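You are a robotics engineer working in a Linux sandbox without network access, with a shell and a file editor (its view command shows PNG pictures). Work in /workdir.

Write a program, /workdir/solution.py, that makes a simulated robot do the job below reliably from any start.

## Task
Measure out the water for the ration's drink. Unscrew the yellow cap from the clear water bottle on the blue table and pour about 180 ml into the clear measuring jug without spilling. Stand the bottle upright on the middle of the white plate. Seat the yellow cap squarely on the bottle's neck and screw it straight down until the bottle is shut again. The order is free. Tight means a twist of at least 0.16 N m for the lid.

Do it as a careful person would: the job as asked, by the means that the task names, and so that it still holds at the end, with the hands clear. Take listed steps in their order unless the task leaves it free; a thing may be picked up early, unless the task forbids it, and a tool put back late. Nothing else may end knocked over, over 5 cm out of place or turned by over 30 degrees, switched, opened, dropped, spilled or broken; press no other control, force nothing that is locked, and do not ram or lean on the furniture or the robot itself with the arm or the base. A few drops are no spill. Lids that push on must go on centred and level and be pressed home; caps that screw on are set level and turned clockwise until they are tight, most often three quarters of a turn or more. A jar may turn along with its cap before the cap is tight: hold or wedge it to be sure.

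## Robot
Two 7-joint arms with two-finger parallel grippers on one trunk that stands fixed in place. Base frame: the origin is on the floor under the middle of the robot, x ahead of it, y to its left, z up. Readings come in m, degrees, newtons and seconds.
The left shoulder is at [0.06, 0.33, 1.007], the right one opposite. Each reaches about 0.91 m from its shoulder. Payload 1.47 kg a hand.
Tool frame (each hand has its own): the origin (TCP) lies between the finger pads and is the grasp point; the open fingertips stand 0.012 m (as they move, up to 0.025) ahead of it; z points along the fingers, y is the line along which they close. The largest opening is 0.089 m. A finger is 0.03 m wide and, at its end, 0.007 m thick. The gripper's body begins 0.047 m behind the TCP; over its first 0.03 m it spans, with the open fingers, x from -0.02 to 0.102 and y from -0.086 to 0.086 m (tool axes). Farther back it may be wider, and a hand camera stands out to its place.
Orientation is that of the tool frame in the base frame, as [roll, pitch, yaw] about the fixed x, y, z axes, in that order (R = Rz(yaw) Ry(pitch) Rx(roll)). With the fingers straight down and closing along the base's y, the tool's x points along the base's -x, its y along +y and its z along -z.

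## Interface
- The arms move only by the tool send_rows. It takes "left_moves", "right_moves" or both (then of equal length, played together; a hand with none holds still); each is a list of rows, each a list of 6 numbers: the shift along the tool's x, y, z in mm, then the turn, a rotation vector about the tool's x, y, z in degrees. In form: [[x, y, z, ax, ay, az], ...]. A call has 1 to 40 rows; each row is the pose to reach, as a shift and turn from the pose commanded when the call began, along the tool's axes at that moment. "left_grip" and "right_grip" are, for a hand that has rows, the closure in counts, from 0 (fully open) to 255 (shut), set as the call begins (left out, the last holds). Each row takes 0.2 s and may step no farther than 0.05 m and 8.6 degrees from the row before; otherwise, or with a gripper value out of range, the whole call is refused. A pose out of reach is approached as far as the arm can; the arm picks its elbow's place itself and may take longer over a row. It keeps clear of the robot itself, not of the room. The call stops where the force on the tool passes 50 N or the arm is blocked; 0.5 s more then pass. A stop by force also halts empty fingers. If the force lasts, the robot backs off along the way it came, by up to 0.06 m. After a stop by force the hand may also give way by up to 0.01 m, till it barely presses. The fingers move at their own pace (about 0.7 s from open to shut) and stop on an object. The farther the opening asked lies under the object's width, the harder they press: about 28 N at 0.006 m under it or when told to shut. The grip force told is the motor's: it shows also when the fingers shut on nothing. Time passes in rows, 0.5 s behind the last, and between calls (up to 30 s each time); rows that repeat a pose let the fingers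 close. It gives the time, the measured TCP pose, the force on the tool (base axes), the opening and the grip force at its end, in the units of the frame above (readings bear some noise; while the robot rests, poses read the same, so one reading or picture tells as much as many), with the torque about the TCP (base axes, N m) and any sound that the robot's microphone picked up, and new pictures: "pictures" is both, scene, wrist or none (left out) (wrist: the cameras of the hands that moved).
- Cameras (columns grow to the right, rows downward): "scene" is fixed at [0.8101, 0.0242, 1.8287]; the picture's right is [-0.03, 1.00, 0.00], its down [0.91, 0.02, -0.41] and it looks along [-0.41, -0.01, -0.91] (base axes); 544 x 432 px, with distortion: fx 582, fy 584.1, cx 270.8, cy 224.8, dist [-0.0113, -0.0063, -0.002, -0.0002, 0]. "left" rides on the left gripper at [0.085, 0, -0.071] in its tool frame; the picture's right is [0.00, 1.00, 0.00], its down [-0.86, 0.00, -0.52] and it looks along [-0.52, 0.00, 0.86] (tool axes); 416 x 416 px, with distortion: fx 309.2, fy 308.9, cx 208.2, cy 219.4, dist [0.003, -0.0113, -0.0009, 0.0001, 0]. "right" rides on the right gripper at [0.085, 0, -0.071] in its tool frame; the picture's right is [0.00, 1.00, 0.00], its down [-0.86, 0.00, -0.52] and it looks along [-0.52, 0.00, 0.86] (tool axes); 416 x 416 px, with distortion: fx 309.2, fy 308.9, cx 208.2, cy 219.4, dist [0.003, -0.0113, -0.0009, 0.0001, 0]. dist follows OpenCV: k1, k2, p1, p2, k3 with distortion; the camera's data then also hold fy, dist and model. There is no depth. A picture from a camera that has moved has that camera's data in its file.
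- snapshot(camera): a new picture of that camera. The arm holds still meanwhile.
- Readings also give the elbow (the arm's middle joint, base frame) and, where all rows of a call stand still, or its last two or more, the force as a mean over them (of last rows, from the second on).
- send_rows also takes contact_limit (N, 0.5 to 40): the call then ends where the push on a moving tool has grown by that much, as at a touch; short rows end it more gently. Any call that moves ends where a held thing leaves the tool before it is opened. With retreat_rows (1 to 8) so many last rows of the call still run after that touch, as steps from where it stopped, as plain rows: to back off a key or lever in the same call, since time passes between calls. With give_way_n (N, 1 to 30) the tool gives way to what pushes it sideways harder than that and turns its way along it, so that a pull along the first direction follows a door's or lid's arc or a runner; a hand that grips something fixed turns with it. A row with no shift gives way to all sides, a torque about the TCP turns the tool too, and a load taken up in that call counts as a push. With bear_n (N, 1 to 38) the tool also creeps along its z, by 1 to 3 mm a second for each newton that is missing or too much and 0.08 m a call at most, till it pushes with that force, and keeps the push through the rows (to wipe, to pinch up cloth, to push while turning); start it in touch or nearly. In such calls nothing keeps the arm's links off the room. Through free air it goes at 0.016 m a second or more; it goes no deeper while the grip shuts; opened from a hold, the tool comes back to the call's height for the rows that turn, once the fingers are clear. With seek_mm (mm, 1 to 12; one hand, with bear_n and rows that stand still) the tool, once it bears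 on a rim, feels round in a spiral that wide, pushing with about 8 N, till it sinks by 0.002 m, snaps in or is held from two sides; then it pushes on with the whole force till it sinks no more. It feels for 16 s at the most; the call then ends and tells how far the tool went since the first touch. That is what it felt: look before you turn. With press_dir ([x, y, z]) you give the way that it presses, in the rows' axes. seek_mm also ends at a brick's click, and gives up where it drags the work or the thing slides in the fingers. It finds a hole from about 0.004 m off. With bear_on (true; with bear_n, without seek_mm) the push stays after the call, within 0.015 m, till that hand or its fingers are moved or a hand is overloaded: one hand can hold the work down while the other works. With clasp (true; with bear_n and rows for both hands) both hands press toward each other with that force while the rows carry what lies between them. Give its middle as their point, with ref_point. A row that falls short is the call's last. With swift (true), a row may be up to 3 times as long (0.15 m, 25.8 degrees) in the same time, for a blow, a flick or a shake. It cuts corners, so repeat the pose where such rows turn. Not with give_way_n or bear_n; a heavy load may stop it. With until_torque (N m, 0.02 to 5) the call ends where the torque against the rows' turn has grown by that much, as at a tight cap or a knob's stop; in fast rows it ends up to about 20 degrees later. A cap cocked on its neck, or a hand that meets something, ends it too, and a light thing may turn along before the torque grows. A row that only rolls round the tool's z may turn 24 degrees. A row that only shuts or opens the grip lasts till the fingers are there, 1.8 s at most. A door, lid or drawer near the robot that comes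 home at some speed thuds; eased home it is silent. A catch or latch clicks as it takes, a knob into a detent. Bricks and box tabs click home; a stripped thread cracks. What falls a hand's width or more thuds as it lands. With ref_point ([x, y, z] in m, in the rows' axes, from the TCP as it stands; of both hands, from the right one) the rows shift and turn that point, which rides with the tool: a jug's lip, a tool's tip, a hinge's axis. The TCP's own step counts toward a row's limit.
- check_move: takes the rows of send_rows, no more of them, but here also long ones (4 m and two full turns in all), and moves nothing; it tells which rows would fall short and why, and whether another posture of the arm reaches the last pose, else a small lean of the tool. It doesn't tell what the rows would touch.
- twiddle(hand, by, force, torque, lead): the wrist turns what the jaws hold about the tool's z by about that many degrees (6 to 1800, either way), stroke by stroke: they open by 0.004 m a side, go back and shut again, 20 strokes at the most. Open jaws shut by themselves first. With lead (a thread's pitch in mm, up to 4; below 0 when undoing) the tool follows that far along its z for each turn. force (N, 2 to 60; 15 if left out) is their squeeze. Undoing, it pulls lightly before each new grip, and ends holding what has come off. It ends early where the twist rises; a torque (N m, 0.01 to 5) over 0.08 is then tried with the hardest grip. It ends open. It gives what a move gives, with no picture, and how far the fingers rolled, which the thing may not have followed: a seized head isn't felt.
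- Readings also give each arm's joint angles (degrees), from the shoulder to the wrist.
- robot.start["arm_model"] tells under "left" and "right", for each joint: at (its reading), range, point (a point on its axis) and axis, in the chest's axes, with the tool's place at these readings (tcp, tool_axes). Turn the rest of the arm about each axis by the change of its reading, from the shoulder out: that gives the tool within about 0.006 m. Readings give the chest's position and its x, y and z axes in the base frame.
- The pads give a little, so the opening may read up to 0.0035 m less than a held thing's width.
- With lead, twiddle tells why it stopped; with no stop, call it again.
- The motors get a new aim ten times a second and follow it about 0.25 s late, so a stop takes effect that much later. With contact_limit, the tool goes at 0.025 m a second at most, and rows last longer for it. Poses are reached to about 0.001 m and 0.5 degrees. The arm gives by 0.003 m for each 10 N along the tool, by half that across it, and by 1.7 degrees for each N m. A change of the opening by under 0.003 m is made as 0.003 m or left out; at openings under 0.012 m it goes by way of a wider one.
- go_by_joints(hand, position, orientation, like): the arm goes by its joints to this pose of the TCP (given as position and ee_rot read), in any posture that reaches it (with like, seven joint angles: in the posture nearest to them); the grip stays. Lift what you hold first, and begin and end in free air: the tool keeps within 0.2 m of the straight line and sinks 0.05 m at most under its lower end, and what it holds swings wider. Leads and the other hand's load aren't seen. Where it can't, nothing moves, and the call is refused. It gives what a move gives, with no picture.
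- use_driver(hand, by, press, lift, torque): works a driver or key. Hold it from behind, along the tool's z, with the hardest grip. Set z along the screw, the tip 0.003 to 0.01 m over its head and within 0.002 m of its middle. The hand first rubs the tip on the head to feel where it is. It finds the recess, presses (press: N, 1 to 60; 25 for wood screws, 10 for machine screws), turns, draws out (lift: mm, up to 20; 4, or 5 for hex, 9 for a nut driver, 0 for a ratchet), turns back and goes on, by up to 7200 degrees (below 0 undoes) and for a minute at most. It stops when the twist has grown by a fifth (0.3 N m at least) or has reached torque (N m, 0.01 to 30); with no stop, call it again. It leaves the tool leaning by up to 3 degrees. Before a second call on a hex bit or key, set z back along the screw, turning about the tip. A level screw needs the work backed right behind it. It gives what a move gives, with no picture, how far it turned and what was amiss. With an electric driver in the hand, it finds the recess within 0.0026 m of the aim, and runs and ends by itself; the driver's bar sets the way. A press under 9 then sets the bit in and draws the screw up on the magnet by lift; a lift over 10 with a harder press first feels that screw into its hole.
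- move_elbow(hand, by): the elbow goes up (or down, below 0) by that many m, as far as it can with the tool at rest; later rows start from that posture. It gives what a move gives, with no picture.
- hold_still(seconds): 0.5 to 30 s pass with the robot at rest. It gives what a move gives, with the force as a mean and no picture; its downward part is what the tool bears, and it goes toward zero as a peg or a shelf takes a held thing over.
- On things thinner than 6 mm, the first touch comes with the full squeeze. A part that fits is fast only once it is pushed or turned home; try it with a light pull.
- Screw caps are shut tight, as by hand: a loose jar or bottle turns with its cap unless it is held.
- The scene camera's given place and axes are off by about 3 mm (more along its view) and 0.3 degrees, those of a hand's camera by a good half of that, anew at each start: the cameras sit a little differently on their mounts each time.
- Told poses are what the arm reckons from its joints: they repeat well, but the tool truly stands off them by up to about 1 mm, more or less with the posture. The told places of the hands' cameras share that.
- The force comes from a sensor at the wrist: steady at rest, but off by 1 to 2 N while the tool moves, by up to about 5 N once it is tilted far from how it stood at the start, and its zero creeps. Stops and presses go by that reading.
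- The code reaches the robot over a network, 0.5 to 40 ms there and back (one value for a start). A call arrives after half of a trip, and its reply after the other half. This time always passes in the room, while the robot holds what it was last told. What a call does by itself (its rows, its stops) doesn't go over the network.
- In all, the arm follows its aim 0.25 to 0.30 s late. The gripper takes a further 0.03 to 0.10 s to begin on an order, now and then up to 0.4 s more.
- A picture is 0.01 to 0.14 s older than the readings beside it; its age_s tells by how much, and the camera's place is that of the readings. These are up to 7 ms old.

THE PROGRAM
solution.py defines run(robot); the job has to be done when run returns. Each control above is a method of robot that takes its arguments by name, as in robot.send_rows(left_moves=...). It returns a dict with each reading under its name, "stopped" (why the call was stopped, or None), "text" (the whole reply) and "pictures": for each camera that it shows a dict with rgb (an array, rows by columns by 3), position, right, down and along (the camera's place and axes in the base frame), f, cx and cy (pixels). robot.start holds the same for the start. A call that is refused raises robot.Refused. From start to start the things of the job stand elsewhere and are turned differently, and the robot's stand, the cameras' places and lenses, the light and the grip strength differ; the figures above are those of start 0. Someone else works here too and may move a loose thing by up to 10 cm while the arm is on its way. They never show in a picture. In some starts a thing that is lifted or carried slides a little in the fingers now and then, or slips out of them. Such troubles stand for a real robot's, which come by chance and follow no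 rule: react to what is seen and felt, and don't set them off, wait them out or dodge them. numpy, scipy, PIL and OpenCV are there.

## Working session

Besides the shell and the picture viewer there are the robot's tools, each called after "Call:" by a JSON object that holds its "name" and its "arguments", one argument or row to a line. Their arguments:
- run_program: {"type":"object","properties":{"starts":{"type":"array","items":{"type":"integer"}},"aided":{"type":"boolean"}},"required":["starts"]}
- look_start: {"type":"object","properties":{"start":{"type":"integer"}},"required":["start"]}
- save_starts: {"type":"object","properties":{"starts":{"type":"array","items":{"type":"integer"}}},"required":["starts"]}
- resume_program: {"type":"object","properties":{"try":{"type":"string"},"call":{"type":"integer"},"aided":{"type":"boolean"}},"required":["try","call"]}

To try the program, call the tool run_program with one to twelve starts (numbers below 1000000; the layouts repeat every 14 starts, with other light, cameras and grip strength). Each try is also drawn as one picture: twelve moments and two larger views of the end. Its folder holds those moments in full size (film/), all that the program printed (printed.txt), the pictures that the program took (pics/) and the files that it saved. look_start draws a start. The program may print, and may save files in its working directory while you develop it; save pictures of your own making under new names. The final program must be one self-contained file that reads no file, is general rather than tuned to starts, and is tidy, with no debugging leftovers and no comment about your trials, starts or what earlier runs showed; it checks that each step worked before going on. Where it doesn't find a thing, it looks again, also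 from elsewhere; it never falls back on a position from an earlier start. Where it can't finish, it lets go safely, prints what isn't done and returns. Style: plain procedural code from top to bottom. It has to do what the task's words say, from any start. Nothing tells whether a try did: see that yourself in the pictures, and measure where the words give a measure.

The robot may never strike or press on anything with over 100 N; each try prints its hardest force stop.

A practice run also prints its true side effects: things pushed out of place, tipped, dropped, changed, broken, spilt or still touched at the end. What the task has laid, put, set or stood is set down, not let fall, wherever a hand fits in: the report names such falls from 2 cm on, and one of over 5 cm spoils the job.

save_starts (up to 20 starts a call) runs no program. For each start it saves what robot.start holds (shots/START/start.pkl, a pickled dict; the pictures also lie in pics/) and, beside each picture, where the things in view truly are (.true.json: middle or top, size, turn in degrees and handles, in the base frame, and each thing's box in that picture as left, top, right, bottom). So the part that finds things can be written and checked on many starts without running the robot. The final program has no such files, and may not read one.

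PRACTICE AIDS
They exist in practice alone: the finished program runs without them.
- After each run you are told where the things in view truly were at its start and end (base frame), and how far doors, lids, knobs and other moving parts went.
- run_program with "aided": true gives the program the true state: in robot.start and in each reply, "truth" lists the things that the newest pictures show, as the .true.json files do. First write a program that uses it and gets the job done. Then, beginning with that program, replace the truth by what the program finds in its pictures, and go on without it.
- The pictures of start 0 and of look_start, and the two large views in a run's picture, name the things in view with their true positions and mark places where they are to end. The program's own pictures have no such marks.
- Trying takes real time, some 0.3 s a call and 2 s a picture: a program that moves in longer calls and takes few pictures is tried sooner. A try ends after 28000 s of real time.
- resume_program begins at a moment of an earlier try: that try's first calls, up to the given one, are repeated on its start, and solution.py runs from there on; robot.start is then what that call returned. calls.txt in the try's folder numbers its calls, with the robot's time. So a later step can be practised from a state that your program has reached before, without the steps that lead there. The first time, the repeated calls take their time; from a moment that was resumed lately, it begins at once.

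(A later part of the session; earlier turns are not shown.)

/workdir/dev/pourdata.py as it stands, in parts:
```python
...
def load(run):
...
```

Call:
{"name": "run_program", "arguments": {
  "starts": [2,4,5,6,7,8],
  "aided": true
}}

```text
start 2: the program ran to its end; ended at 309 s after 204 calls; force stops 0; side effects: water bottle is still touched; water bottle/cap is still touched; picture: runs/011_start2/film.png
truly, at the start (base frame, m): water bottle middle [0.443, -0.014, 0.856], turned -136.0 degrees; measuring jug middle [0.425, 0.318, 0.822], turned -84.0 degrees; side plate middle [0.749, -0.243, 0.76], turned 143.0 degrees; lid middle [0.443, -0.014, 0.96], turned -136.0 degrees
truly, at the end (base frame, m): water bottle middle [0.438, -0.005, 0.857], turned -125.0 degrees; measuring jug middle [0.425, 0.318, 0.822], turned -84.0 degrees; side plate middle [0.749, -0.243, 0.76], turned 143.0 degrees; lid middle [0.439, -0.016, 1.031], turned -42.0 degrees; pouch stand middle [0.743, 0.261, 0.8], turned 135.0 degrees; dial middle [0.587, 0.375, 0.798], turned to 0.0 degrees (shut 0.0, open 355.0); kitchen timer middle [0.587, 0.375, 0.767], turned -45.0 degrees
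truly, parts that move: dial turns from 0 (shut) to 355 (open) degrees: 0 at the start, 0 to 0 on the way, 0 at the end; kitchen scale tare button slides from 0 (shut) to 2 (open) mm: -0 at the start, -0 to -0 on the way, -0 at the end
weighed 313.9653414882773 154.94393476044854 poured 159.02140672782878
weighed 313.9653414882773 147.80835881753313 poured 166.15698267074418
weighed 313.9653414882773 141.6921508664628 poured 172.2731906218145
FAILED Unfinished("the bottle's neck is not seen from above") call 201
calls 204 time 308.9

start 4: the program ran to its end; ended at 259 s after 177 calls; force stops 0; side effects: spilled 13 ml or g; water bottle is still touched; water bottle/cap is still touched; something was spilt; picture: runs/011_start4/film.png
truly, at the start (base frame, m): water bottle middle [0.59, 0.045, 0.856], turned -149.0 degrees; measuring jug middle [0.434, 0.315, 0.822], turned -11.0 degrees; side plate middle [0.735, -0.231, 0.76], turned -131.0 degrees; lid middle [0.59, 0.045, 0.96], turned -149.0 degrees
truly, at the end (base frame, m): water bottle middle [0.598, 0.063, 0.857], turned -160.0 degrees; measuring jug middle [0.434, 0.315, 0.822], turned -11.0 degrees; side plate middle [0.735, -0.231, 0.76], turned -131.0 degrees; lid middle [0.59, 0.05, 1.033], turned 121.0 degrees; pouch stand middle [0.743, 0.261, 0.8], turned 135.0 degrees; dial middle [0.587, 0.375, 0.798], turned to 0.0 degrees (shut 0.0, open 355.0); kitchen timer middle [0.587, 0.375, 0.767], turned -45.0 degrees; kitchen scale tare button middle [0.668, 0.427, 0.769], slid to -0.0 (shut 0.0, open 0.002)
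truly, parts that move: dial turns from 0 (shut) to 355 (open) degrees: 0 at the start, 0 to 0 on the way, 0 at the end; kitchen scale tare button slides from 0 (shut) to 2 (open) mm: -0 at the start, -0 to -0 on the way, -0 at the end
weighed 220.18348623853214 53.007135575942925 poured 167.17635066258921
weighed 220.18348623853214 51.47808358817534 poured 168.7054026503568
FAILED Unfinished("the bottle's neck is not seen from above") call 174
calls 177 time 259.0

start 5: the program ran to its end; ended at 290 s after 170 calls; force stops 0; side effects: none; picture: runs/011_start5/film.png
truly, at the start (base frame, m): water bottle middle [0.559, -0.066, 0.856], turned 42.0 degrees; measuring jug middle [0.504, 0.232, 0.822], turned -165.0 degrees; side plate middle [0.842, -0.325, 0.76], turned 17.0 degrees; lid middle [0.559, -0.066, 0.96], turned 42.0 degrees
truly, at the end (base frame, m): water bottle middle [0.846, -0.317, 0.863], turned -14.0 degrees; measuring jug middle [0.504, 0.232, 0.822], turned -165.0 degrees; side plate middle [0.842, -0.325, 0.76], turned 17.0 degrees; lid middle [0.846, -0.317, 0.966], turned -166.0 degrees
truly, parts that move: dial turns from 0 (shut) to 355 (open) degrees: 0 at the start, 0 to 0 on the way, 0 at the end
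weighed 309.2082908596671 140.67278287461775 poured 168.53550798504935
calls 170 time 290.1

start 6: the program ran to its end; ended at 320 s after 189 calls; force stops 0; side effects: none; picture: runs/011_start6/film.png
truly, at the start (base frame, m): water bottle middle [0.402, -0.421, 0.856], turned 132.0 degrees; measuring jug middle [0.513, -0.041, 0.822], turned -38.0 degrees; side plate middle [0.319, -0.669, 0.76], turned 138.0 degrees; lid middle [0.402, -0.421, 0.96], turned 132.0 degrees
truly, at the end (base frame, m): water bottle middle [0.327, -0.667, 0.863], turned 112.0 degrees; measuring jug middle [0.513, -0.041, 0.822], turned -38.0 degrees; side plate middle [0.319, -0.669, 0.76], turned 138.0 degrees; lid middle [0.327, -0.667, 0.966], turned -67.0 degrees
truly, parts that move: dial turns from 0 (shut) to 355 (open) degrees: 0 at the start, 0 to 0 on the way, 0 at the end; kitchen scale tare button slides from 0 (shut) to 2 (open) mm: -0 at the start, -0 to -0 on the way, -0 at the end
weighed 265.5453618756371 112.6401630988787 poured 152.90519877675843
weighed 265.5453618756371 96.83995922528032 poured 168.7054026503568
calls 189 time 319.6

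start 7: the program ran to its end; ended at 339 s after 197 calls; force stops 0; side effects: none; picture: runs/011_start7/film.png
truly, at the start (base frame, m): water bottle middle [0.619, 0.048, 0.856], turned -159.0 degrees; measuring jug middle [0.536, 0.292, 0.822], turned -137.0 degrees; side plate middle [0.763, -0.189, 0.76], turned 128.0 degrees; lid middle [0.619, 0.048, 0.96], turned -159.0 degrees
truly, at the end (base frame, m): water bottle middle [0.763, -0.188, 0.863], turned 176.0 degrees; measuring jug middle [0.536, 0.292, 0.822], turned -137.0 degrees; side plate middle [0.763, -0.189, 0.76], turned 128.0 degrees; lid middle [0.763, -0.188, 0.966], turned 124.0 degrees
truly, parts that move: dial turns from 0 (shut) to 355 (open) degrees: 0 at the start, 0 to 0 on the way, 0 at the end; kitchen scale tare button slides from 0 (shut) to 2 (open) mm: -0 at the start, -0 to -0 on the way, -0 at the end
weighed 264.52599388379207 101.93679918450562 poured 162.58919469928645
weighed 264.52599388379207 93.78185524974518 poured 170.7441386340469
calls 197 time 339.3

start 8: the program ran to its end; ended at 278 s after 166 calls; force stops 0; side effects: none; picture: runs/011_start8/film.png
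truly, at the start (base frame, m): water bottle middle [0.536, -0.078, 0.856], turned -88.0 degrees; measuring jug middle [0.51, 0.283, 0.822], turned -36.0 degrees; side plate middle [0.721, -0.277, 0.76], turned -102.0 degrees; lid middle [0.536, -0.078, 0.96], turned -88.0 degrees
truly, at the end (base frame, m): water bottle middle [0.723, -0.278, 0.863], turned -131.0 degrees; measuring jug middle [0.51, 0.283, 0.822], turned -36.0 degrees; side plate middle [0.721, -0.277, 0.76], turned -102.0 degrees; lid middle [0.723, -0.278, 0.966], turned 51.0 degrees
truly, parts that move: dial turns from 0 (shut) to 355 (open) degrees: 0 at the start, 0 to 0 on the way, 0 at the end; kitchen scale tare button slides from 0 (shut) to 2 (open) mm: -0 at the start, -0 to -0 on the way, -0 at the end
weighed 324.15902140672785 154.43425076452598 poured 169.72477064220186
calls 166 time 278.1
```

```bash
cd /workdir; cat runs/011_start2/log.txt; cat runs/011_start4/log.txt
```

```text
survey 0 bottle err [-1.3 -1.   0.7] jug err [0.1 0.1 0.7] plate err [-1.3 -2.   0.7] 0.96 1.00 1.00 0.85 0.87 0.36 0.79 0.40 0.79
watch 0-2 t 3.7 
    ~ true water bottle at [443. -14. 856.   0.] call 3
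    ~ true lid at [443. -14. 960.   0.] call 3
find_jug 2 jug err [0.1 1.6 0.7] 0.88
find_bottle 10 bottle err [-1.6 -0.2  0.8] 1.00 -
find_jug 12 jug err [0.1 1.6 0.7] 0.89
find_bottle 14 bottle err [ 0.  -4.4  1.5] 1.00 -
find_jug 16 jug err [0.1 1.6 0.7] 0.88
find_bottle 18 bottle err [-1.1 -1.4  1.7] 1.00
find_bottle 20 bottle err [-0.4 -0.9  1.4] 0.94
take_bottle 3-23 t 21.2  L [  24  -19  -17   98   -4  102 -128] R [ -40   56   54  126   63   54 -154]
stand_for_work 23-23 t 21.2 
    ~ true water bottle inhand [17. -0.  1. -0.] call 27
centre_over_neck 23 bottle err [-0.2 -0.1  1.4] 0.94 0.88
   call 32 send_rows left t 36.4 STOP stopped in row 14 (left hand): touch  [0.4428, -0.0147, 0.9906] [0.0, -0.1, 0.7] [0.01, 0.0, 0.0] 0.0 None
feel_cap_top 29-34 t 38.9 0.9656
   call 37 twiddle left t 71.5 STOP it has come off its thread and is still held  [0.4428, -0.014, 0.9836] [0.3, 0.1, -0.1] [-0.03, 0.04, 0.0] 0.0312 -291.0
unscrew 23-39 t 74.1  L [ 38   7   4  90   0  82 153] R [ -40   56   54  126   64   54 -154]
weigh_bottle 39-63 t 100.0 313.9653
watch 63-65 t 102.8 
    ~ true water bottle inhand [20.  0.  3. -0.] call 66
    ~ true lid inhand [ 1. -1. 15.  1.] call 66
find_jug 65 jug err [ 1.6  1.6 -0.9] 0.87
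carry 66-67 t 111.0  L [ 18 -19 -14  99  -6 101 138] R [   3   45   69  110  115   30 -166]
find_jug 67 jug err [ 1.6  1.6 -0.9] 0.86
find_jug 69 jug err [ 1.6  1.6 -0.9] 0.67
bring_to_jug 63-70 t 115.9 
pour 63-106 t 154.7 
carry 106-107 t 162.5  L [ 18 -19 -14  99  -6 101 138] R [ -42   51   56  128   66   56 -152]
   call 108 send_rows right t 166.6 STOP stopped in row 18 (right hand): touch  [0.4408, -0.0152, 0.8431] [-0.1, -0.2, 0.5] [-0.11, -0.08, 0.05] 0.0592 None
set_down 107-108 t 166.6 
stand_for_work 106-108 t 166.6 
weigh_bottle 108-126 t 185.7 154.9439
watch 126-128 t 188.1 
    ~ true water bottle inhand [19.  0.  6. -0.] call 129
find_jug 128 jug err [ 3.1  3.1 -0.9] 0.87
carry 129-130 t 196.2  L [ 15 -19 -12  99  -5 101 137] R [   4   44   67  109  116   31 -165]
    ~ true water bottle inhand [12.  1.  4.  3.] call 131
find_jug 130 jug err [ 3.1  1.6 -0.9] 0.87
    ~ true water bottle inhand [12. -0.  5.  0.] call 133
find_jug 132 jug err [ 1.6  1.6 -0.9] 0.74
bring_to_jug 126-133 t 201.3 
pour 126-144 t 215.7 
carry 144-145 t 223.5  L [ 15 -19 -12  99  -5 101 137] R [ -41   50   55  127   67   57 -152]
   call 146 send_rows right t 227.2 STOP stopped in row 16 (right hand): touch  [0.4415, -0.0151, 0.8481] [0.1, 0.0, 0.1] [-0.02, -0.07, 0.06] 0.0588 None
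set_down 145-146 t 227.2 
stand_for_work 144-146 t 227.2 
weigh_bottle 146-164 t 246.5 147.8084
watch 164-166 t 248.1 
    ~ true water bottle inhand [19.  0. 10. -0.] call 167
find_jug 166 jug err [ 3.1  1.6 -0.9] 0.87
carry 167-168 t 256.2  L [ 15 -19 -12  99  -5 101 137] R [   4   44   67  110  116   31 -166]
find_jug 168 jug err [ 3.1  1.6 -0.9] 0.87
find_jug 170 jug err [ 1.6  1.6 -0.9] 0.74
bring_to_jug 164-171 t 261.3 
pour 164-181 t 274.7 
carry 181-182 t 282.5  L [ 15 -19 -12  99  -5 101 137] R [ -41   50   54  128   67   57 -153]
   call 183 send_rows right t 286.3 STOP stopped in row 17 (right hand): touch  [0.4396, -0.0156, 0.8446] [0.1, -0.1, 0.3] [-0.11, -0.1, 0.04] 0.0592 None
set_down 182-183 t 286.3 
stand_for_work 181-183 t 286.3 
weigh_bottle 183-195 t 299.2 141.6922
Traceback (most recent call last):
  File "solution.py", line 959, in run
    try: _run0(robot)
         ~~~~~^^^^^^^
  File "solution.py", line 901, in run
    screw_on()
    ~~~~~~~~^^
  File "solution.py", line 943, in g
    out = f(*a, **k)
  File "solution.py", line 773, in screw_on
    tool = centre_over_neck(RING_LENGTH, RING_MIDDLE)
  File "solution.py", line 943, in g
    out = f(*a, **k)
  File "solution.py", line 733, in centre_over_neck
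    raise Unfinished("the bottle's neck is not seen from above")
<run_path>.Unfinished: the bottle's neck is not seen from above

    ~ true water bottle at [590.  45. 856.   0.] call 3
    ~ true lid at [590.  45. 960.   0.] call 3
survey 0 bottle err [-2.4  1.6  2.7] jug err [-2.6  2.1  2.7] plate err [-3.4 -0.4  2.7] 1.00 - 1.00 1.00 - 1.00 1.00 1.00 0.87 0.87 0.38 0.88 0.61 0.75 0.46 0.83 0.44 0.85
watch 4-6 t 7.8 
find_jug 6 jug err [-4.1  0.6  2.7] 0.91
find_bottle 14 bottle err [-2.5 -3.5  3.6] 0.92 -
find_jug 16 jug err [-4.1  0.6  2.7] 0.91
find_bottle 18 bottle err [-1.8 -2.   2.5] 1.00 - 1.00
find_jug 21 jug err [-4.1  0.6  2.7] 0.91
find_bottle 23 bottle err [-1.4 -0.5  2.2] 1.00
find_bottle 25 bottle err [-1.6 -1.   2. ] 0.96
take_bottle 7-28 t 25.1  L [  24  -20  -16   99   -4  102 -126] R [  52   52  -37  113  138   95 -145]
stand_for_work 28-28 t 25.1 
    ~ true water bottle inhand [16.  1.  2. -0.] call 32
centre_over_neck 28 bottle err [-0.9  0.5  2. ] 0.73 0.92
   call 37 send_rows left t 40.7 STOP stopped in row 16 (left hand): touch  [0.5887, 0.0461, 0.9903] [-0.3, 0.4, 0.4] [-0.02, 0.02, 0.0] 0.0 None
feel_cap_top 34-39 t 43.0 0.9653
   call 42 twiddle left t 75.4 STOP it has come off its thread and is still held  [0.5891, 0.0463, 0.9832] [-0.1, 0.1, -0.4] [0.01, -0.02, 0.0] 0.0312 -291.0
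unscrew 28-44 t 78.2  L [ 49  30 -33  62  16  91 160] R [  52   52  -37  113  138   95 -145]
weigh_bottle 44-74 t 110.8 220.1835
watch 74-78 t 115.5 
    ~ true water bottle inhand [20.  1.  4.  0.] call 79
    ~ true lid inhand [ 0. -0. 13.  0.] call 79
find_jug 78 jug err [-1.1  2.1 -1.2] 0.90
carry 79-80 t 124.3  L [ 16 -20 -11  99  -5 102 140] R [  86   21  -30  118  133   66 -142]
    ~ true water bottle inhand [-19.   1.  -3.  11.] call 81
find_jug 80 jug err [ 0.4  2.1 -1.2] 0.89
    ~ true water bottle inhand [-19.   1.  -4.   1.] call 83
find_jug 82 jug err [ 0.4  3.6 -1.2] 0.86
bring_to_jug 74-83 t 129.2 
pour 74-123 t 172.3 
carry 123-124 t 180.7  L [ 16 -20 -11  99  -5 102 140] R [  59   43  -39  120  147   86 -146]
   call 125 send_rows right t 182.0 STOP stopped in row 4 (right hand): touch  [0.5906, 0.0504, 0.8783] [-0.1, 0.0, 1.8] [-0.04, 0.05, -0.02] 0.0589 None
set_down 124-125 t 182.0 
stand_for_work 123-125 t 182.0 
weigh_bottle 125-137 t 195.7 53.0071
watch 137-139 t 198.1 
    ~ true water bottle inhand [20. -0. 15. -1.] call 140
find_jug 139 jug err [ 0.4  2.1 -1.2] 0.87
carry 140-141 t 206.9  L [ 16 -19 -11  99  -5 101 140] R [  86   22  -30  118  133   67 -142]
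    ~ true water bottle inhand [14.  1. 13. -0.] call 142
find_jug 141 jug err [ 0.4  2.1 -1.2] 0.86
find_jug 143 jug err [-1.1  0.6 -1.2] 0.74
bring_to_jug 137-144 t 212.2 
pour 137-156 t 228.2 
carry 156-157 t 236.6  L [ 16 -19 -11  99  -5 101 139] R [  58   44  -38  119  147   86 -147]
   call 158 send_rows right t 240.6 STOP stopped in row 17 (right hand): touch  [0.5912, 0.0506, 0.8451] [0.0, -0.3, 0.9] [-0.05, 0.03, -0.01] 0.0589 None
set_down 157-158 t 240.6 
stand_for_work 156-158 t 240.6 
weigh_bottle 158-170 t 254.1 51.4781
    ~ true water bottle inhand [20.  1. 15. -0.] call 174
Traceback (most recent call last):
  File "solution.py", line 959, in run
    try: _run0(robot)
         ~~~~~^^^^^^^
  File "solution.py", line 901, in run
    screw_on()
    ~~~~~~~~^^
  File "solution.py", line 943, in g
    out = f(*a, **k)
  File "solution.py", line 773, in screw_on
    tool = centre_over_neck(RING_LENGTH, RING_MIDDLE)
  File "solution.py", line 943, in g
    out = f(*a, **k)
  File "solution.py", line 733, in centre_over_neck
    raise Unfinished("the bottle's neck is not seen from above")
<run_path>.Unfinished: the bottle's neck is not seen from above
```

```bash
cd /workdir && cat > dev/showpour.py <<'E'
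import pickle,numpy as np,sys,warnings
from scipy.spatial.transform import Rotation
warnings.simplefilter('ignore')
for run in sys.argv[1:]:
    calls=pickle.load(open(f'{run}/calls.pkl','rb'));print('==',run);line=[];t0=None;w=[];held=None
    for i,(c,k,r) in enumerate(calls):
        if 'right_ee_rot' not in r:continue
        R=Rotation.from_euler('xyz',r['right_ee_rot'],degrees=True).as_matrix();tilt=np.degrees(np.arccos(np.clip(R[2,0],-1,1)))
        if c=='hold_still' and tilt>30:line.append(round(-r['right_mean force'][2]/0.00981));t0=tilt
        elif line:print(f'  call {i} tilt {t0:.1f} drop {line[0]-line[-1]}',line);line=[]
        if c=='hold_still' and tilt<30:
            v=-r['right_mean force'][2]/0.00981
            if r['right_opening']<0.07:held=v
            else:print('  weigh',round(held-v),'z',r['right_position'][2])
E
python3 dev/showpour.py runs/011_start*
```

```text
== runs/011_start2
  weigh 324 z 0.8429
  weigh 333 z 0.8394
  weigh 316 z 0.8402
  weigh 312 z 0.8402
  call 71 tilt 78.8 drop 0 [291]
  call 73 tilt 81.7 drop 0 [275]
  call 78 tilt 84.8 drop 15 [258, 250, 247, 243]
  call 85 tilt 86.4 drop 26 [217, 208, 201, 195, 193, 191]
  call 92 tilt 87.9 drop 23 [195, 189, 183, 180, 174, 172]
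  call 99 tilt 89.8 drop 25 [165, 157, 150, 144, 141, 140]
  call 105 tilt 91.6 drop 18 [158, 150, 146, 142, 140]
  weigh 166 z 0.8465
  weigh 153 z 0.8395
  weigh 157 z 0.8402
  call 134 tilt 84.9 drop 0 [135]
  call 136 tilt 88.1 drop 0 [140]
  call 139 tilt 91.1 drop 4 [122, 118]
  call 143 tilt 91.5 drop 5 [144, 140, 139]
  weigh 150 z 0.8509
  weigh 164 z 0.8402
  weigh 146 z 0.8398
  call 172 tilt 85.3 drop 0 [135]
  call 174 tilt 88.3 drop 0 [141]
  call 177 tilt 91.3 drop -1 [134, 135]
  call 180 tilt 91.9 drop 2 [112, 110]
  weigh 143 z 0.8471
  weigh 141 z 0.8403
== runs/011_start4
  weigh 218 z 0.8431
  weigh 252 z 0.8401
  weigh 262 z 0.8395
  weigh 236 z 0.8398
  weigh 222 z 0.8393
  call 84 tilt 82.6 drop 0 [198]
  call 86 tilt 85.6 drop 0 [174]
  call 92 tilt 88.6 drop 27 [179, 168, 163, 156, 152]
  call 99 tilt 90.4 drop 28 [128, 120, 113, 107, 105, 100]
  call 106 tilt 92.5 drop 26 [74, 67, 60, 54, 51, 48]
  call 113 tilt 95.4 drop 27 [71, 59, 53, 48, 43, 44]
  call 122 tilt 98.4 drop 22 [13, 5, -2, -5, -7, -7, -9, -9]
  weigh 51 z 0.8812
  weigh 55 z 0.8387
  call 145 tilt 89.8 drop 0 [24]
  call 147 tilt 92.8 drop 0 [-2]
  call 149 tilt 95.9 drop 0 [13]
  call 155 tilt 98.8 drop 2 [-4, -5, -6, -5, -6]
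  weigh 52 z 0.8481
  weigh 51 z 0.8395
== runs/011_start5
  weigh 284 z 0.8424
  weigh 298 z 0.8408
  weigh 305 z 0.8398
  weigh 313 z 0.8406
  weigh 310 z 0.8409
  call 79 tilt 79.0 drop 0 [306]
  call 81 tilt 82.1 drop 0 [293]
  call 85 tilt 85.1 drop 9 [293, 285, 284]
  call 91 tilt 86.4 drop 20 [266, 258, 253, 249, 246]
  call 98 tilt 88.4 drop 32 [262, 251, 246, 241, 235, 230]
  call 105 tilt 90.0 drop 24 [196, 186, 180, 178, 175, 172]
  call 113 tilt 91.8 drop 23 [172, 165, 160, 155, 153, 152, 149]
  weigh 141 z 0.8408
  weigh 126 z 0.8401
  weigh 141 z 0.8403
== runs/011_start6
  weigh 264 z 0.8389
  weigh 278 z 0.8404
  weigh 267 z 0.8399
  call 78 tilt 80.8 drop 0 [201]
  call 80 tilt 83.8 drop 0 [195]
  call 86 tilt 86.8 drop 26 [188, 176, 169, 166, 162]
  call 92 tilt 88.3 drop 17 [114, 108, 103, 98, 97]
  call 99 tilt 90.4 drop 20 [128, 120, 117, 113, 110, 108]
  call 106 tilt 92.4 drop 28 [66, 54, 46, 44, 42, 38]
  call 113 tilt 93.6 drop 13 [42, 38, 34, 31, 28, 29]
  weigh 111 z 0.8821
  weigh 114 z 0.8394
  call 136 tilt 87.3 drop 0 [29]
  call 138 tilt 90.1 drop 0 [13]
  call 140 tilt 92.9 drop 0 [-14]
  call 144 tilt 94.4 drop 17 [17, 7, 0]
  weigh 96 z 0.8445
  weigh 98 z 0.8408
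== runs/011_start7
  weigh 263 z 0.845
  weigh 266 z 0.8401
  call 76 tilt 80.6 drop 0 [286]
  call 78 tilt 83.7 drop 0 [281]
  call 82 tilt 86.7 drop 10 [293, 288, 283]
  call 89 tilt 88.7 drop 30 [268, 259, 252, 246, 243, 238]
  call 95 tilt 90.3 drop 19 [224, 219, 212, 208, 205]
  call 102 tilt 92.3 drop 26 [188, 179, 171, 168, 164, 162]
  call 110 tilt 94.1 drop 23 [163, 155, 151, 148, 144, 142, 140]
  weigh 102 z 0.8417
  weigh 102 z 0.8405
  call 133 tilt 87.7 drop 0 [125]
  call 135 tilt 90.4 drop 0 [131]
  call 137 tilt 93.3 drop 0 [144]
  call 140 tilt 94.7 drop 3 [127, 124]
  weigh 93 z 0.8408
  weigh 86 z 0.8413
  weigh 95 z 0.8405
== runs/011_start8
  weigh 322 z 0.8394
  weigh 332 z 0.84
  weigh 310 z 0.8405
  weigh 326 z 0.8408
  call 77 tilt 78.2 drop 0 [-11]
  call 79 tilt 81.3 drop 0 [-19]
  call 82 tilt 84.1 drop 6 [-8, -14]
  call 89 tilt 86.0 drop 37 [-38, -51, -58, -62, -71, -75]
  call 96 tilt 87.5 drop 25 [-78, -87, -95, -99, -104, -103]
  call 102 tilt 89.1 drop 21 [-121, -127, -135, -140, -142]
  call 109 tilt 90.9 drop 23 [-160, -168, -174, -178, -185, -183]
  weigh 163 z 0.8417
  weigh 155 z 0.8404
  weigh 154 z 0.8403
```

View /workdir/runs/011_start4/film.png

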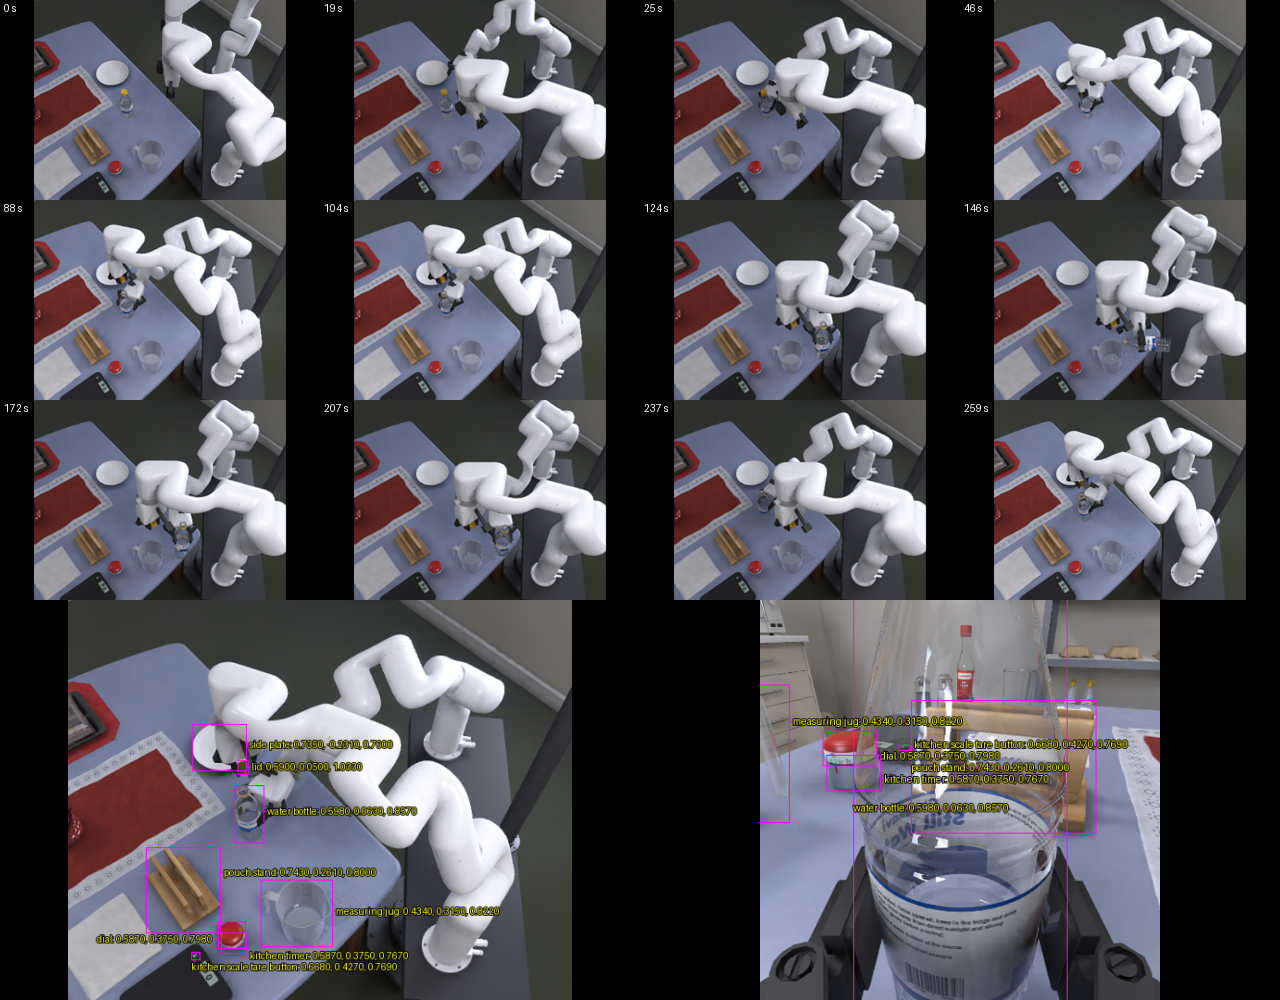

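```bash
cd /workdir && python3 - <<'E'
import pickle,numpy as np
for run,a,b in (('011_start4',44,82),('011_start5',44,76)):
    calls=pickle.load(open(f'runs/{run}/calls.pkl','rb'))
    p=None;print(run)
    for i,(c,k,r) in enumerate(calls):
        if a<i+1<=b and 'right_position' in r: print(i+1,c,len(k.get('right_moves',[])),r['time_s'],r['right_position'],r.get('right_mean force'),r['right_contact_force'],r.get('right_moment'), r.get('right_opening'), r.get('right_finger_force'),r['right_joint angles'], r.get('sound',''))
E
grep -h "~ true water\|^carry\|^set_down\|TRUE\|^weigh" runs/011_start{5,6,7,8}/log.txt; ls runs/011_start4/pics | tail -30
```

```text
011_start4
45 send_rows 1 78.9 [0.588, 0.0442, 0.8421] None [-0.1, -0.1, -2.0] [-0.07, 0.04, -0.01] 0.0589 27.7 [51.8, 51.1, -37.4, 113.2, 137.9, 94.8, -144.7] 
46 hold_still 0 79.9 [0.5882, 0.0442, 0.8423] [-0.13, -0.1, -1.85] [-0.2, -0.1, -1.9] [-0.08, 0.05, -0.02] 0.0589 27.9 [51.7, 51.1, -37.4, 113.1, 138.0, 94.8, -144.7] 
47 send_rows 3 81.5 [0.5876, 0.0444, 0.843] [-0.11, -0.17, 0.01] [0.0, -0.2, 0.2] [-0.01, 0.04, -0.02] 0.0889 0.1 [51.8, 51.0, -37.4, 113.3, 137.9, 94.7, -144.7] 
48 hold_still 0 82.5 [0.5876, 0.0444, 0.8431] [-0.14, -0.23, 0.29] [-0.1, -0.1, 0.3] [-0.03, 0.04, -0.04] 0.0889 0.1 [51.8, 51.0, -37.4, 113.3, 137.9, 94.7, -144.7] 
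49 send_rows 1 83.2 [0.5886, 0.0466, 0.8368] None [0.1, 0.1, 0.4] [-0.04, 0.04, 0.0] 0.0889 0.1 [51.4, 52.0, -36.8, 112.5, 138.4, 94.8, -145.0] 
50 send_rows 3 84.7 [0.5888, 0.0465, 0.8372] [-0.06, 0.03, 1.04] [0.1, 0.0, 0.8] [-0.05, 0.03, -0.02] 0.0589 27.1 [51.4, 52.0, -36.8, 112.5, 138.4, 94.7, -145.1] 
51 send_rows 1 85.4 [0.5882, 0.0461, 0.8378] None [-0.1, -0.1, -2.1] [-0.04, 0.03, -0.01] 0.0589 27.6 [51.5, 51.7, -36.9, 112.7, 138.3, 94.6, -145.0] 
52 hold_still 0 86.4 [0.5884, 0.0463, 0.8392] [-0.02, 0.08, -2.04] [-0.2, 0.1, -1.9] [-0.06, 0.04, -0.03] 0.0589 27.5 [51.5, 51.6, -36.9, 112.7, 138.2, 94.6, -145.0] 
53 send_rows 3 88.0 [0.5885, 0.0461, 0.8399] [-0.08, 0.05, 0.08] [-0.1, 0.1, 0.5] [-0.05, 0.05, -0.02] 0.0889 0.1 [51.6, 51.5, -37.0, 112.7, 138.2, 94.6, -144.9] 
54 hold_still 0 89.0 [0.5885, 0.0462, 0.8401] [-0.08, 0.02, 0.43] [-0.1, 0.0, 0.4] [-0.04, 0.05, -0.03] 0.0889 0.1 [51.6, 51.5, -37.0, 112.7, 138.2, 94.6, -144.9] 
55 send_rows 1 89.7 [0.5874, 0.0473, 0.8361] None [-0.3, -0.2, 0.3] [-0.03, 0.04, -0.04] 0.0889 0.0 [51.4, 51.9, -36.6, 112.6, 138.4, 94.7, -145.2] 
56 send_rows 3 91.5 [0.5878, 0.0471, 0.8367] [-0.42, -0.18, 0.86] [-0.5, -0.1, 0.8] [-0.06, 0.04, -0.07] 0.0589 27.3 [51.3, 51.9, -36.6, 112.5, 138.3, 94.7, -145.2] 
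57 send_rows 1 92.2 [0.5878, 0.0468, 0.8392] None [-0.2, -0.2, -2.2] [-0.04, 0.03, -0.04] 0.0589 27.7 [51.5, 51.5, -36.8, 112.7, 138.1, 94.5, -145.1] 
58 hold_still 0 93.2 [0.5878, 0.0468, 0.8388] [-0.16, -0.15, -2.08] [-0.1, -0.1, -2.1] [-0.04, 0.04, -0.02] 0.0589 27.7 [51.4, 51.6, -36.7, 112.7, 138.1, 94.6, -145.1] 
59 send_rows 3 94.6 [0.5879, 0.047, 0.8394] [0.0, -0.44, 0.08] [0.1, -0.4, 0.5] [-0.07, 0.04, 0.02] 0.0889 0.1 [51.4, 51.5, -36.7, 112.7, 138.1, 94.5, -145.0] 
60 hold_still 0 95.6 [0.5879, 0.0469, 0.8395] [0.08, -0.48, 0.49] [0.0, -0.5, 0.4] [-0.05, 0.03, 0.01] 0.0889 0.0 [51.4, 51.5, -36.7, 112.7, 138.1, 94.5, -145.0] 
61 send_rows 1 96.3 [0.5879, 0.0468, 0.836] None [-0.2, -0.3, 0.5] [-0.06, 0.04, -0.04] 0.0889 0.0 [51.2, 52.0, -36.5, 112.4, 138.2, 94.7, -145.2] 
62 send_rows 3 97.8 [0.5882, 0.0465, 0.8372] [-0.54, -0.47, 2.09] [-0.8, -0.6, 3.2] [-0.12, 0.07, -0.04] 0.0589 28.0 [51.2, 51.8, -36.5, 112.5, 138.1, 94.7, -145.3] 
63 send_rows 1 98.5 [0.5878, 0.0462, 0.8377] None [-0.1, -0.3, -1.6] [-0.12, 0.05, -0.02] 0.0589 27.8 [51.2, 51.6, -36.5, 112.7, 138.0, 94.6, -145.2] 
64 hold_still 0 99.5 [0.5881, 0.0463, 0.8393] [-0.12, -0.34, -1.79] [0.0, -0.5, -1.9] [-0.09, 0.05, 0.0] 0.0589 27.6 [51.2, 51.5, -36.6, 112.7, 138.0, 94.6, -145.2] 
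65 send_rows 3 101.1 [0.5882, 0.0464, 0.8398] [0.03, -0.3, 0.19] [0.0, -0.3, 0.5] [-0.06, 0.05, 0.0] 0.0889 0.0 [51.2, 51.4, -36.6, 112.6, 137.9, 94.5, -145.2] 
66 hold_still 0 102.1 [0.5882, 0.0464, 0.8398] [0.04, -0.28, 0.53] [0.1, -0.2, 0.5] [-0.06, 0.05, 0.01] 0.0889 0.1 [51.2, 51.4, -36.6, 112.6, 137.9, 94.5, -145.2] 
67 send_rows 1 102.8 [0.5883, 0.0467, 0.8365] None [0.0, 0.0, 0.7] [-0.08, 0.05, -0.01] 0.0889 0.1 [51.0, 51.9, -36.4, 112.4, 138.1, 94.7, -145.4] 
68 send_rows 3 104.3 [0.5884, 0.0466, 0.8367] [-0.07, -0.09, 0.82] [-0.1, -0.2, 0.8] [-0.1, 0.05, -0.02] 0.0589 26.9 [51.0, 51.8, -36.4, 112.4, 138.1, 94.6, -145.4] 
69 send_rows 1 105.0 [0.5882, 0.0461, 0.8391] None [0.2, 0.0, -1.8] [-0.09, 0.06, 0.01] 0.0589 28.0 [51.2, 51.4, -36.5, 112.6, 137.9, 94.4, -145.2] 
70 hold_still 0 106.0 [0.5884, 0.0463, 0.8393] [0.13, -0.02, -1.79] [0.2, -0.1, -1.8] [-0.09, 0.05, 0.02] 0.0589 27.2 [51.1, 51.4, -36.5, 112.6, 137.9, 94.5, -145.2] 
71 send_rows 3 107.6 [0.5883, 0.0463, 0.8392] [0.02, -0.01, 0.05] [0.1, 0.0, 0.4] [-0.04, 0.04, 0.01] 0.0889 0.0 [51.1, 51.4, -36.5, 112.6, 137.9, 94.5, -145.2] 
72 hold_still 0 108.6 [0.5884, 0.0463, 0.8393] [0.01, 0.01, 0.39] [0.0, 0.0, 0.5] [-0.05, 0.04, -0.02] 0.0889 0.1 [51.1, 51.4, -36.5, 112.6, 137.9, 94.5, -145.2] 
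73 send_rows 1 109.3 [0.5871, 0.0462, 0.837] None [-0.2, -0.2, 0.8] [-0.11, 0.06, -0.04] 0.0889 0.1 [51.1, 51.6, -36.4, 112.7, 138.0, 94.6, -145.5] 
74 send_rows 3 110.8 [0.5874, 0.0467, 0.8369] [0.04, -0.08, 0.93] [0.1, -0.1, 0.8] [-0.1, 0.06, 0.0] 0.0589 28.2 [51.0, 51.7, -36.3, 112.5, 137.9, 94.5, -145.4] 
75 go_by_joints 0 111.9 [0.5874, 0.0466, 0.8369] None [0.2, -0.3, 0.5] [-0.04, 0.01, -0.02] 0.0589 28.1 [51.0, 51.6, -36.3, 112.6, 137.9, 94.5, -145.4] 
76 go_by_joints 0 113.6 [0.5874, 0.0466, 0.8369] None [0.0, -0.3, 1.0] [-0.07, 0.03, 0.01] 0.0589 27.8 [51.0, 51.6, -36.2, 112.5, 137.9, 94.5, -145.5] 
77 go_by_joints 0 114.6 [0.5874, 0.0466, 0.8369] None [-0.1, -0.9, 0.6] [-0.08, 0.06, -0.02] 0.0589 28.0 [51.0, 51.6, -36.2, 112.6, 137.9, 94.4, -145.5] 
78 go_by_joints 0 115.5 [0.5873, 0.0466, 0.8369] None [0.1, -0.6, 0.6] [-0.06, 0.03, -0.03] 0.0589 28.0 [51.0, 51.6, -36.2, 112.6, 137.9, 94.4, -145.5] 
80 send_rows 40 124.3 [0.2828, 0.2932, 1.0088] None [0.1, -0.3, -1.9] [-0.1, 0.01, -0.01] 0.0589 27.5 [85.9, 21.4, -30.1, 118.4, 132.7, 66.2, -141.8] 
82 send_rows 21 129.2 [0.2839, 0.2927, 0.9481] None [0.2, 0.1, -1.9] [-0.05, -0.12, 0.01] 0.0589 27.2 [76.1, 27.9, -20.5, 117.9, 133.8, 70.6, -65.7] 
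011_start5
45 hold_still 0 88.0 [0.5407, -0.044, 0.8424] [-0.16, -0.19, 0.33] [-0.2, -0.2, 0.3] [-0.05, 0.02, 0.11] 0.0887 0.1 [52.0, 38.8, -37.8, 136.6, 143.1, 95.6, -155.5] 
46 send_rows 1 88.7 [0.5382, -0.0466, 0.8372] None [0.1, 0.1, 0.5] [-0.06, 0.04, 0.14] 0.0887 0.0 [51.6, 39.6, -37.5, 136.9, 143.2, 96.5, -156.0] 
47 send_rows 3 90.3 [0.5385, -0.0466, 0.8374] [0.12, 0.06, 0.73] [0.0, -0.1, 0.8] [-0.09, 0.04, 0.15] 0.0589 28.0 [51.6, 39.6, -37.5, 136.8, 143.1, 96.4, -156.0] 
48 send_rows 1 91.1 [0.5381, -0.0466, 0.8395] None [-0.2, -0.1, -2.6] [-0.05, 0.04, 0.11] 0.0589 27.0 [51.7, 39.0, -37.7, 137.0, 142.9, 96.1, -155.9] 
49 hold_still 0 92.1 [0.5384, -0.0466, 0.8397] [-0.09, -0.01, -2.64] [-0.1, -0.1, -2.6] [-0.06, 0.05, 0.11] 0.0589 27.9 [51.7, 39.1, -37.7, 137.0, 142.9, 96.1, -155.9] 
50 send_rows 3 93.6 [0.5385, -0.0466, 0.8407] [-0.2, 0.05, -0.04] [-0.2, 0.0, 0.3] [-0.06, 0.02, 0.1] 0.0884 0.0 [51.8, 38.9, -37.8, 137.1, 142.8, 96.0, -155.8] 
51 hold_still 0 94.7 [0.5385, -0.0466, 0.8408] [-0.22, 0.07, 0.28] [-0.2, 0.0, 0.4] [-0.06, 0.03, 0.11] 0.0884 0.1 [51.8, 38.9, -37.8, 137.1, 142.8, 96.0, -155.8] 
52 send_rows 1 95.4 [0.5382, -0.0457, 0.8373] None [0.0, 0.1, 0.5] [-0.1, 0.04, 0.14] 0.0887 0.1 [51.6, 39.5, -37.4, 136.8, 143.2, 96.3, -156.0] 
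53 send_rows 3 97.0 [0.5385, -0.046, 0.8374] [-0.1, 0.03, 0.61] [-0.2, 0.0, 0.6] [-0.11, 0.04, 0.1] 0.0589 27.8 [51.6, 39.5, -37.4, 136.8, 143.1, 96.2, -156.0] 
54 send_rows 1 97.8 [0.5381, -0.046, 0.8396] None [-0.2, -0.1, -2.4] [-0.1, 0.04, 0.13] 0.0589 27.2 [51.7, 38.9, -37.6, 137.0, 142.9, 95.8, -155.9] 
55 hold_still 0 98.8 [0.5384, -0.046, 0.8398] [-0.26, -0.09, -2.49] [-0.3, -0.1, -2.5] [-0.07, 0.04, 0.09] 0.0589 27.5 [51.7, 39.0, -37.6, 137.0, 142.9, 95.9, -155.9] 
56 send_rows 3 100.3 [0.5384, -0.046, 0.8398] [-0.15, -0.15, 0.03] [-0.1, -0.1, 0.6] [-0.09, 0.04, 0.12] 0.0887 0.1 [51.7, 39.0, -37.6, 137.0, 142.9, 95.9, -155.9] 
57 hold_still 0 101.3 [0.5384, -0.046, 0.8398] [-0.13, -0.14, 0.5] [0.0, -0.3, 0.4] [-0.07, 0.02, 0.15] 0.0887 0.1 [51.7, 39.0, -37.6, 137.0, 142.9, 95.9, -155.9] 
58 send_rows 1 102.1 [0.5386, -0.046, 0.8377] None [0.0, -0.1, 0.4] [-0.07, 0.03, 0.13] 0.0887 0.1 [51.5, 39.4, -37.4, 136.8, 143.1, 96.1, -156.0] 
59 send_rows 3 103.7 [0.5382, -0.0456, 0.838] [0.11, -0.43, 0.76] [0.4, -0.2, 0.6] [-0.12, 0.05, 0.11] 0.0589 27.3 [51.5, 39.3, -37.4, 136.9, 143.1, 96.1, -156.1] 
60 send_rows 1 104.4 [0.5382, -0.0455, 0.8403] None [0.0, -0.1, -2.6] [-0.06, 0.03, 0.14] 0.0589 28.0 [51.6, 38.8, -37.5, 137.0, 142.9, 95.9, -156.1] 
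61 hold_still 0 105.4 [0.5385, -0.0456, 0.8406] [-0.03, 0.0, -2.56] [-0.1, 0.0, -2.7] [-0.06, 0.02, 0.12] 0.0589 27.1 [51.6, 38.8, -37.5, 137.0, 142.9, 95.9, -156.1] 
62 send_rows 3 107.0 [0.5385, -0.0456, 0.8405] [-0.01, -0.01, 0.06] [-0.1, 0.0, 0.6] [-0.1, 0.05, 0.11] 0.0887 0.1 [51.6, 38.9, -37.5, 137.0, 142.9, 95.9, -156.1] 
63 hold_still 0 108.0 [0.5385, -0.0456, 0.8406] [0.0, -0.01, 0.51] [0.1, 0.0, 0.6] [-0.11, 0.06, 0.13] 0.0887 0.0 [51.6, 38.8, -37.5, 137.0, 142.9, 95.9, -156.1] 
64 send_rows 1 108.8 [0.5373, -0.0464, 0.8383] None [-0.2, 0.1, 0.6] [-0.08, 0.04, 0.12] 0.0887 0.0 [51.5, 39.2, -37.3, 137.1, 143.0, 96.2, -156.3] 
65 send_rows 3 110.3 [0.5378, -0.0465, 0.8381] [-0.22, -0.15, 0.51] [-0.2, 0.0, 0.5] [-0.08, 0.03, 0.12] 0.0589 27.0 [51.4, 39.2, -37.3, 137.0, 143.0, 96.1, -156.3] 
66 send_rows 1 111.1 [0.5376, -0.0465, 0.8396] None [0.1, 0.0, -2.5] [-0.07, 0.04, 0.14] 0.0589 27.1 [51.5, 38.8, -37.5, 137.2, 142.8, 95.8, -156.2] 
67 hold_still 0 112.1 [0.5374, -0.0466, 0.8404] [-0.03, -0.19, -2.63] [0.0, -0.1, -2.6] [-0.07, 0.03, 0.13] 0.0589 26.9 [51.6, 38.7, -37.5, 137.2, 142.8, 95.8, -156.2] 
68 send_rows 3 113.7 [0.5376, -0.0464, 0.8409] [-0.22, 0.02, -0.04] [-0.3, 0.1, 0.5] [-0.08, 0.04, 0.09] 0.0887 0.1 [51.6, 38.6, -37.5, 137.2, 142.7, 95.7, -156.2] 
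69 hold_still 0 114.7 [0.5376, -0.0464, 0.8409] [-0.26, 0.1, 0.41] [-0.4, 0.0, 0.3] [-0.06, 0.02, 0.08] 0.0887 0.0 [51.6, 38.6, -37.5, 137.2, 142.7, 95.7, -156.2] 
70 send_rows 1 115.5 [0.5387, -0.0463, 0.8375] None [0.0, 0.1, 0.5] [-0.1, 0.04, 0.12] 0.0887 0.1 [51.3, 39.3, -37.2, 136.8, 143.0, 96.1, -156.2] 
71 send_rows 3 117.0 [0.5387, -0.0463, 0.8374] [0.0, 0.04, 0.66] [-0.1, 0.0, 0.5] [-0.08, 0.04, 0.13] 0.0589 27.4 [51.3, 39.3, -37.2, 136.8, 143.0, 96.0, -156.2] 
72 go_by_joints 0 118.2 [0.5385, -0.0466, 0.8374] None [-0.3, -1.0, 0.8] [-0.07, 0.06, 0.15] 0.0589 27.4 [51.2, 39.3, -37.2, 136.8, 143.0, 96.0, -156.2] 
73 go_by_joints 0 119.4 [0.538, -0.0457, 0.8375] None [-0.6, 0.6, 0.4] [-0.06, 0.06, 0.13] 0.0589 27.1 [51.2, 39.3, -37.1, 136.8, 143.0, 96.0, -156.3] 
75 send_rows 33 126.8 [0.4299, 0.1291, 1.0078] None [0.1, -0.3, -2.8] [-0.04, -0.08, -0.01] 0.0589 27.8 [45.7, 51.3, -32.5, 75.0, 95.6, 125.4, -125.8] 
    ~ true water bottle at [559. -66. 856.   0.] call 3
carry 23-24 t 24.6  L [  31    2  -20   79    2  102 -153] R [  53   34  -39  138  141   93 -155]
set_down 24-25 t 29.2 
    ~ true water bottle inhand [18. -0. -3. -0.] call 29
weigh_bottle 41-71 t 117.0 309.2083
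    ~ true water bottle inhand [20. -1.  4. -0.] call 74
carry 74-75 t 126.8  L [ 27   2 -16  78   0 102 145] R [  46   51  -32   75   96  125 -126]
carry 114-115 t 177.6  L [ 27   2 -16  78   0 101 145] R [  49   38  -41  132  129   99 -153]
set_down 115-116 t 182.6 
weigh_bottle 116-134 t 203.0 140.6728
    ~ true water bottle inhand [18. -1.  7.  0.] call 138
carry 164-165 t 279.4  L [ 44  27 -14  56  13  70 167] R [  21   61  -41   88  153   74 -132]
set_down 166-167 t 285.0 
    ~ true water bottle at [ 846. -317.  863.    0.] call 170
    ~ true water bottle at [ 402. -421.  856.    0.] call 3
carry 34-35 t 38.5  L [  45   -4    2   91   -7   82 -147] R [-104   55   68  157   37   52 -145]
set_down 35-36 t 44.0 
    ~ true water bottle inhand [21. -0. -4.  0.] call 40
weigh_bottle 52-70 t 117.0 265.5454
    ~ true water bottle inhand [19.  0.  2. -0.] call 73
carry 73-74 t 127.2  L [ 44  -1 -15  87   9  85 134] R [-73  89  81 163 -37  -7 -61]
    ~ true water bottle inhand [-16.   0.  -2.   9.] call 75
    ~ true water bottle inhand [-16.  -0.  -2.   0.] call 77
carry 114-115 t 177.5  L [ 44  -1 -15  87   9  85 134] R [-126   98   60  159  -28   48  -95]
set_down 115-116 t 178.5 
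weigh_bottle 116-128 t 191.7 112.6402
    ~ true water bottle inhand [19. -0.  8. -1.] call 131
carry 131-132 t 199.8  L [ 44  -1 -15  87   9  85 134] R [-81  98  85 158 -24  18 -73]
carry 145-146 t 223.8  L [ 44  -1 -15  87   9  85 134] R [-124   97   58  158  -28   48  -96]
set_down 146-147 t 228.2 
weigh_bottle 147-159 t 241.3 96.84
carry 183-184 t 309.2  L [  40   28   65   50  -34   87 -166] R [-150   97   77  116  -10   70  -99]
    ~ true water bottle inhand [16.  0.  7.  1.] call 185
set_down 185-186 t 314.6 
    ~ true water bottle at [ 327. -667.  863.    0.] call 189
    ~ true water bottle at [619.  48. 856.   0.] call 5
    ~ true water bottle inhand [14. -0.  0. -0.] call 44
weigh_bottle 56-68 t 107.2 264.526
    ~ true water bottle inhand [18. -0.  2.  0.] call 71
carry 71-72 t 118.6  L [ 22   7 -22  72   1 103 136] R [  72   32  -15   97  161   42 -158]
carry 111-112 t 171.0  L [ 22   7 -22  72   1 103 136] R [  44   42  -25  114  142   79 -150]
set_down 112-113 t 175.9 
weigh_bottle 113-125 t 189.2 101.9368
carry 128-129 t 200.2  L [ 22   7 -22  72   1 103 136] R [  71   32  -13   97  161   41 -159]
carry 141-142 t 227.8  L [ 22   7 -22  72   1 103 136] R [  45   42  -25  114  142   78 -151]
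set_down 142-143 t 233.2 
weigh_bottle 143-161 t 253.5 93.7819
carry 191-192 t 328.0  L [-10  -8  35  98  15  62 157] R [  27   48  -31  105  146   77 -144]
set_down 193-194 t 334.1 
    ~ true water bottle at [ 763. -188.  863.    0.] call 197
    ~ true water bottle at [536. -78. 856.   0.] call 3
    ~ true water bottle inhand [20. -1. -2. -0.] call 32
weigh_bottle 44-68 t 106.8 324.159
    ~ true water bottle inhand [19. -0.  2.  0.] call 71
carry 71-73 t 119.0  L [ 31  -4 -25  83  -3 101 140] R [  67   23  -10  111  144   52 -152]
carry 110-111 t 169.6  L [ 31  -4 -25  83  -3 101 140] R [  28   41  -30  119  104  104 -153]
set_down 111-112 t 174.5 
weigh_bottle 112-130 t 194.1 154.4343
carry 160-161 t 266.9  L [  5  28  23  53  11  83 129] R [  20   40  -30  117  143   81 -149]
set_down 162-163 t 273.0 
    ~ true water bottle at [ 723. -278.  863.    0.] call 166
025_left.json
025_left.png
027_right.json
027_right.png
029_right.json
029_right.png
036_left.json
036_left.png
039_left.json
039_left.png
093_left.json
093_left.png
096_left.json
096_left.png
098_left.json
098_left.png
163_left.json
163_left.png
166_left.json
166_left.png
168_left.json
168_left.png
201_left.json
201_left.png
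202_scene.json
202_scene.png
203_left.json
203_left.png
204_right.json
204_right.png
```

```bash
cd /workdir && sed -n 44,100p runs/011_start4/calls.txt | cut -c1-150; cat > solution.py <<'E'
import numpy as np
S=[0.]*6
def run(robot):
    def h(s=0.5): return robot.hold_still(seconds=s)["right_mean force"]
    print("hold",[h() for _ in range(5)])
    o=[]
    for _ in range(8):
        r=robot.send_rows(right_moves=[S]*3); o.append((r["right_mean force"],h()))
    print("still rows",o)
    o=[]
    for k in range(8):
        d=[0.3*(-1)**k,0,0,0,0,0]
        r=robot.send_rows(right_moves=[d]*6); o.append((r.get("right_mean force"),h(),r["right_position"][2]))
    print("0.3mm",o)
    o=[]
    for k in range(8):
        d=[2*(-1)**k,0,0,0,0,0]
        r=robot.send_rows(right_moves=[d]*6); o.append((r.get("right_mean force"),h(),r["right_position"][2]))
    print("2mm",o)
    print("long",[h(3) for _ in range(12)])
E
```

```text
44 78.2 s send_rows
45 78.9 s send_rows
46 79.9 s hold_still
47 81.5 s send_rows
48 82.5 s hold_still
49 83.2 s send_rows
50 84.7 s send_rows
51 85.4 s send_rows
52 86.4 s hold_still
53 88.0 s send_rows
54 89.0 s hold_still
55 89.7 s send_rows
56 91.5 s send_rows
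57 92.2 s send_rows
58 93.2 s hold_still
59 94.6 s send_rows
60 95.6 s hold_still
61 96.3 s send_rows
62 97.8 s send_rows
63 98.5 s send_rows
64 99.5 s hold_still
65 101.1 s send_rows
66 102.1 s hold_still
67 102.8 s send_rows
68 104.3 s send_rows
69 105.0 s send_rows
70 106.0 s hold_still
71 107.6 s send_rows
72 108.6 s hold_still
73 109.3 s send_rows
74 110.8 s send_rows
75 111.9 s go_by_joints
76 113.6 s go_by_joints
77 114.6 s go_by_joints
78 115.5 s go_by_joints
79 115.5 s snapshot
80 124.3 s send_rows
81 124.3 s snapshot
82 129.2 s send_rows
83 129.2 s snapshot
84 130.3 s hold_still
85 131.0 s send_rows
86 132.0 s hold_still
87 132.8 s send_rows
88 133.8 s hold_still
89 134.8 s hold_still
90 135.8 s hold_still
91 136.8 s hold_still
92 137.8 s hold_still
93 138.5 s send_rows
94 139.5 s hold_still
95 140.5 s hold_still
96 141.5 s hold_still
97 142.5 s hold_still
98 143.5 s hold_still
99 144.5 s hold_still
100 145.2 s send_rows
```

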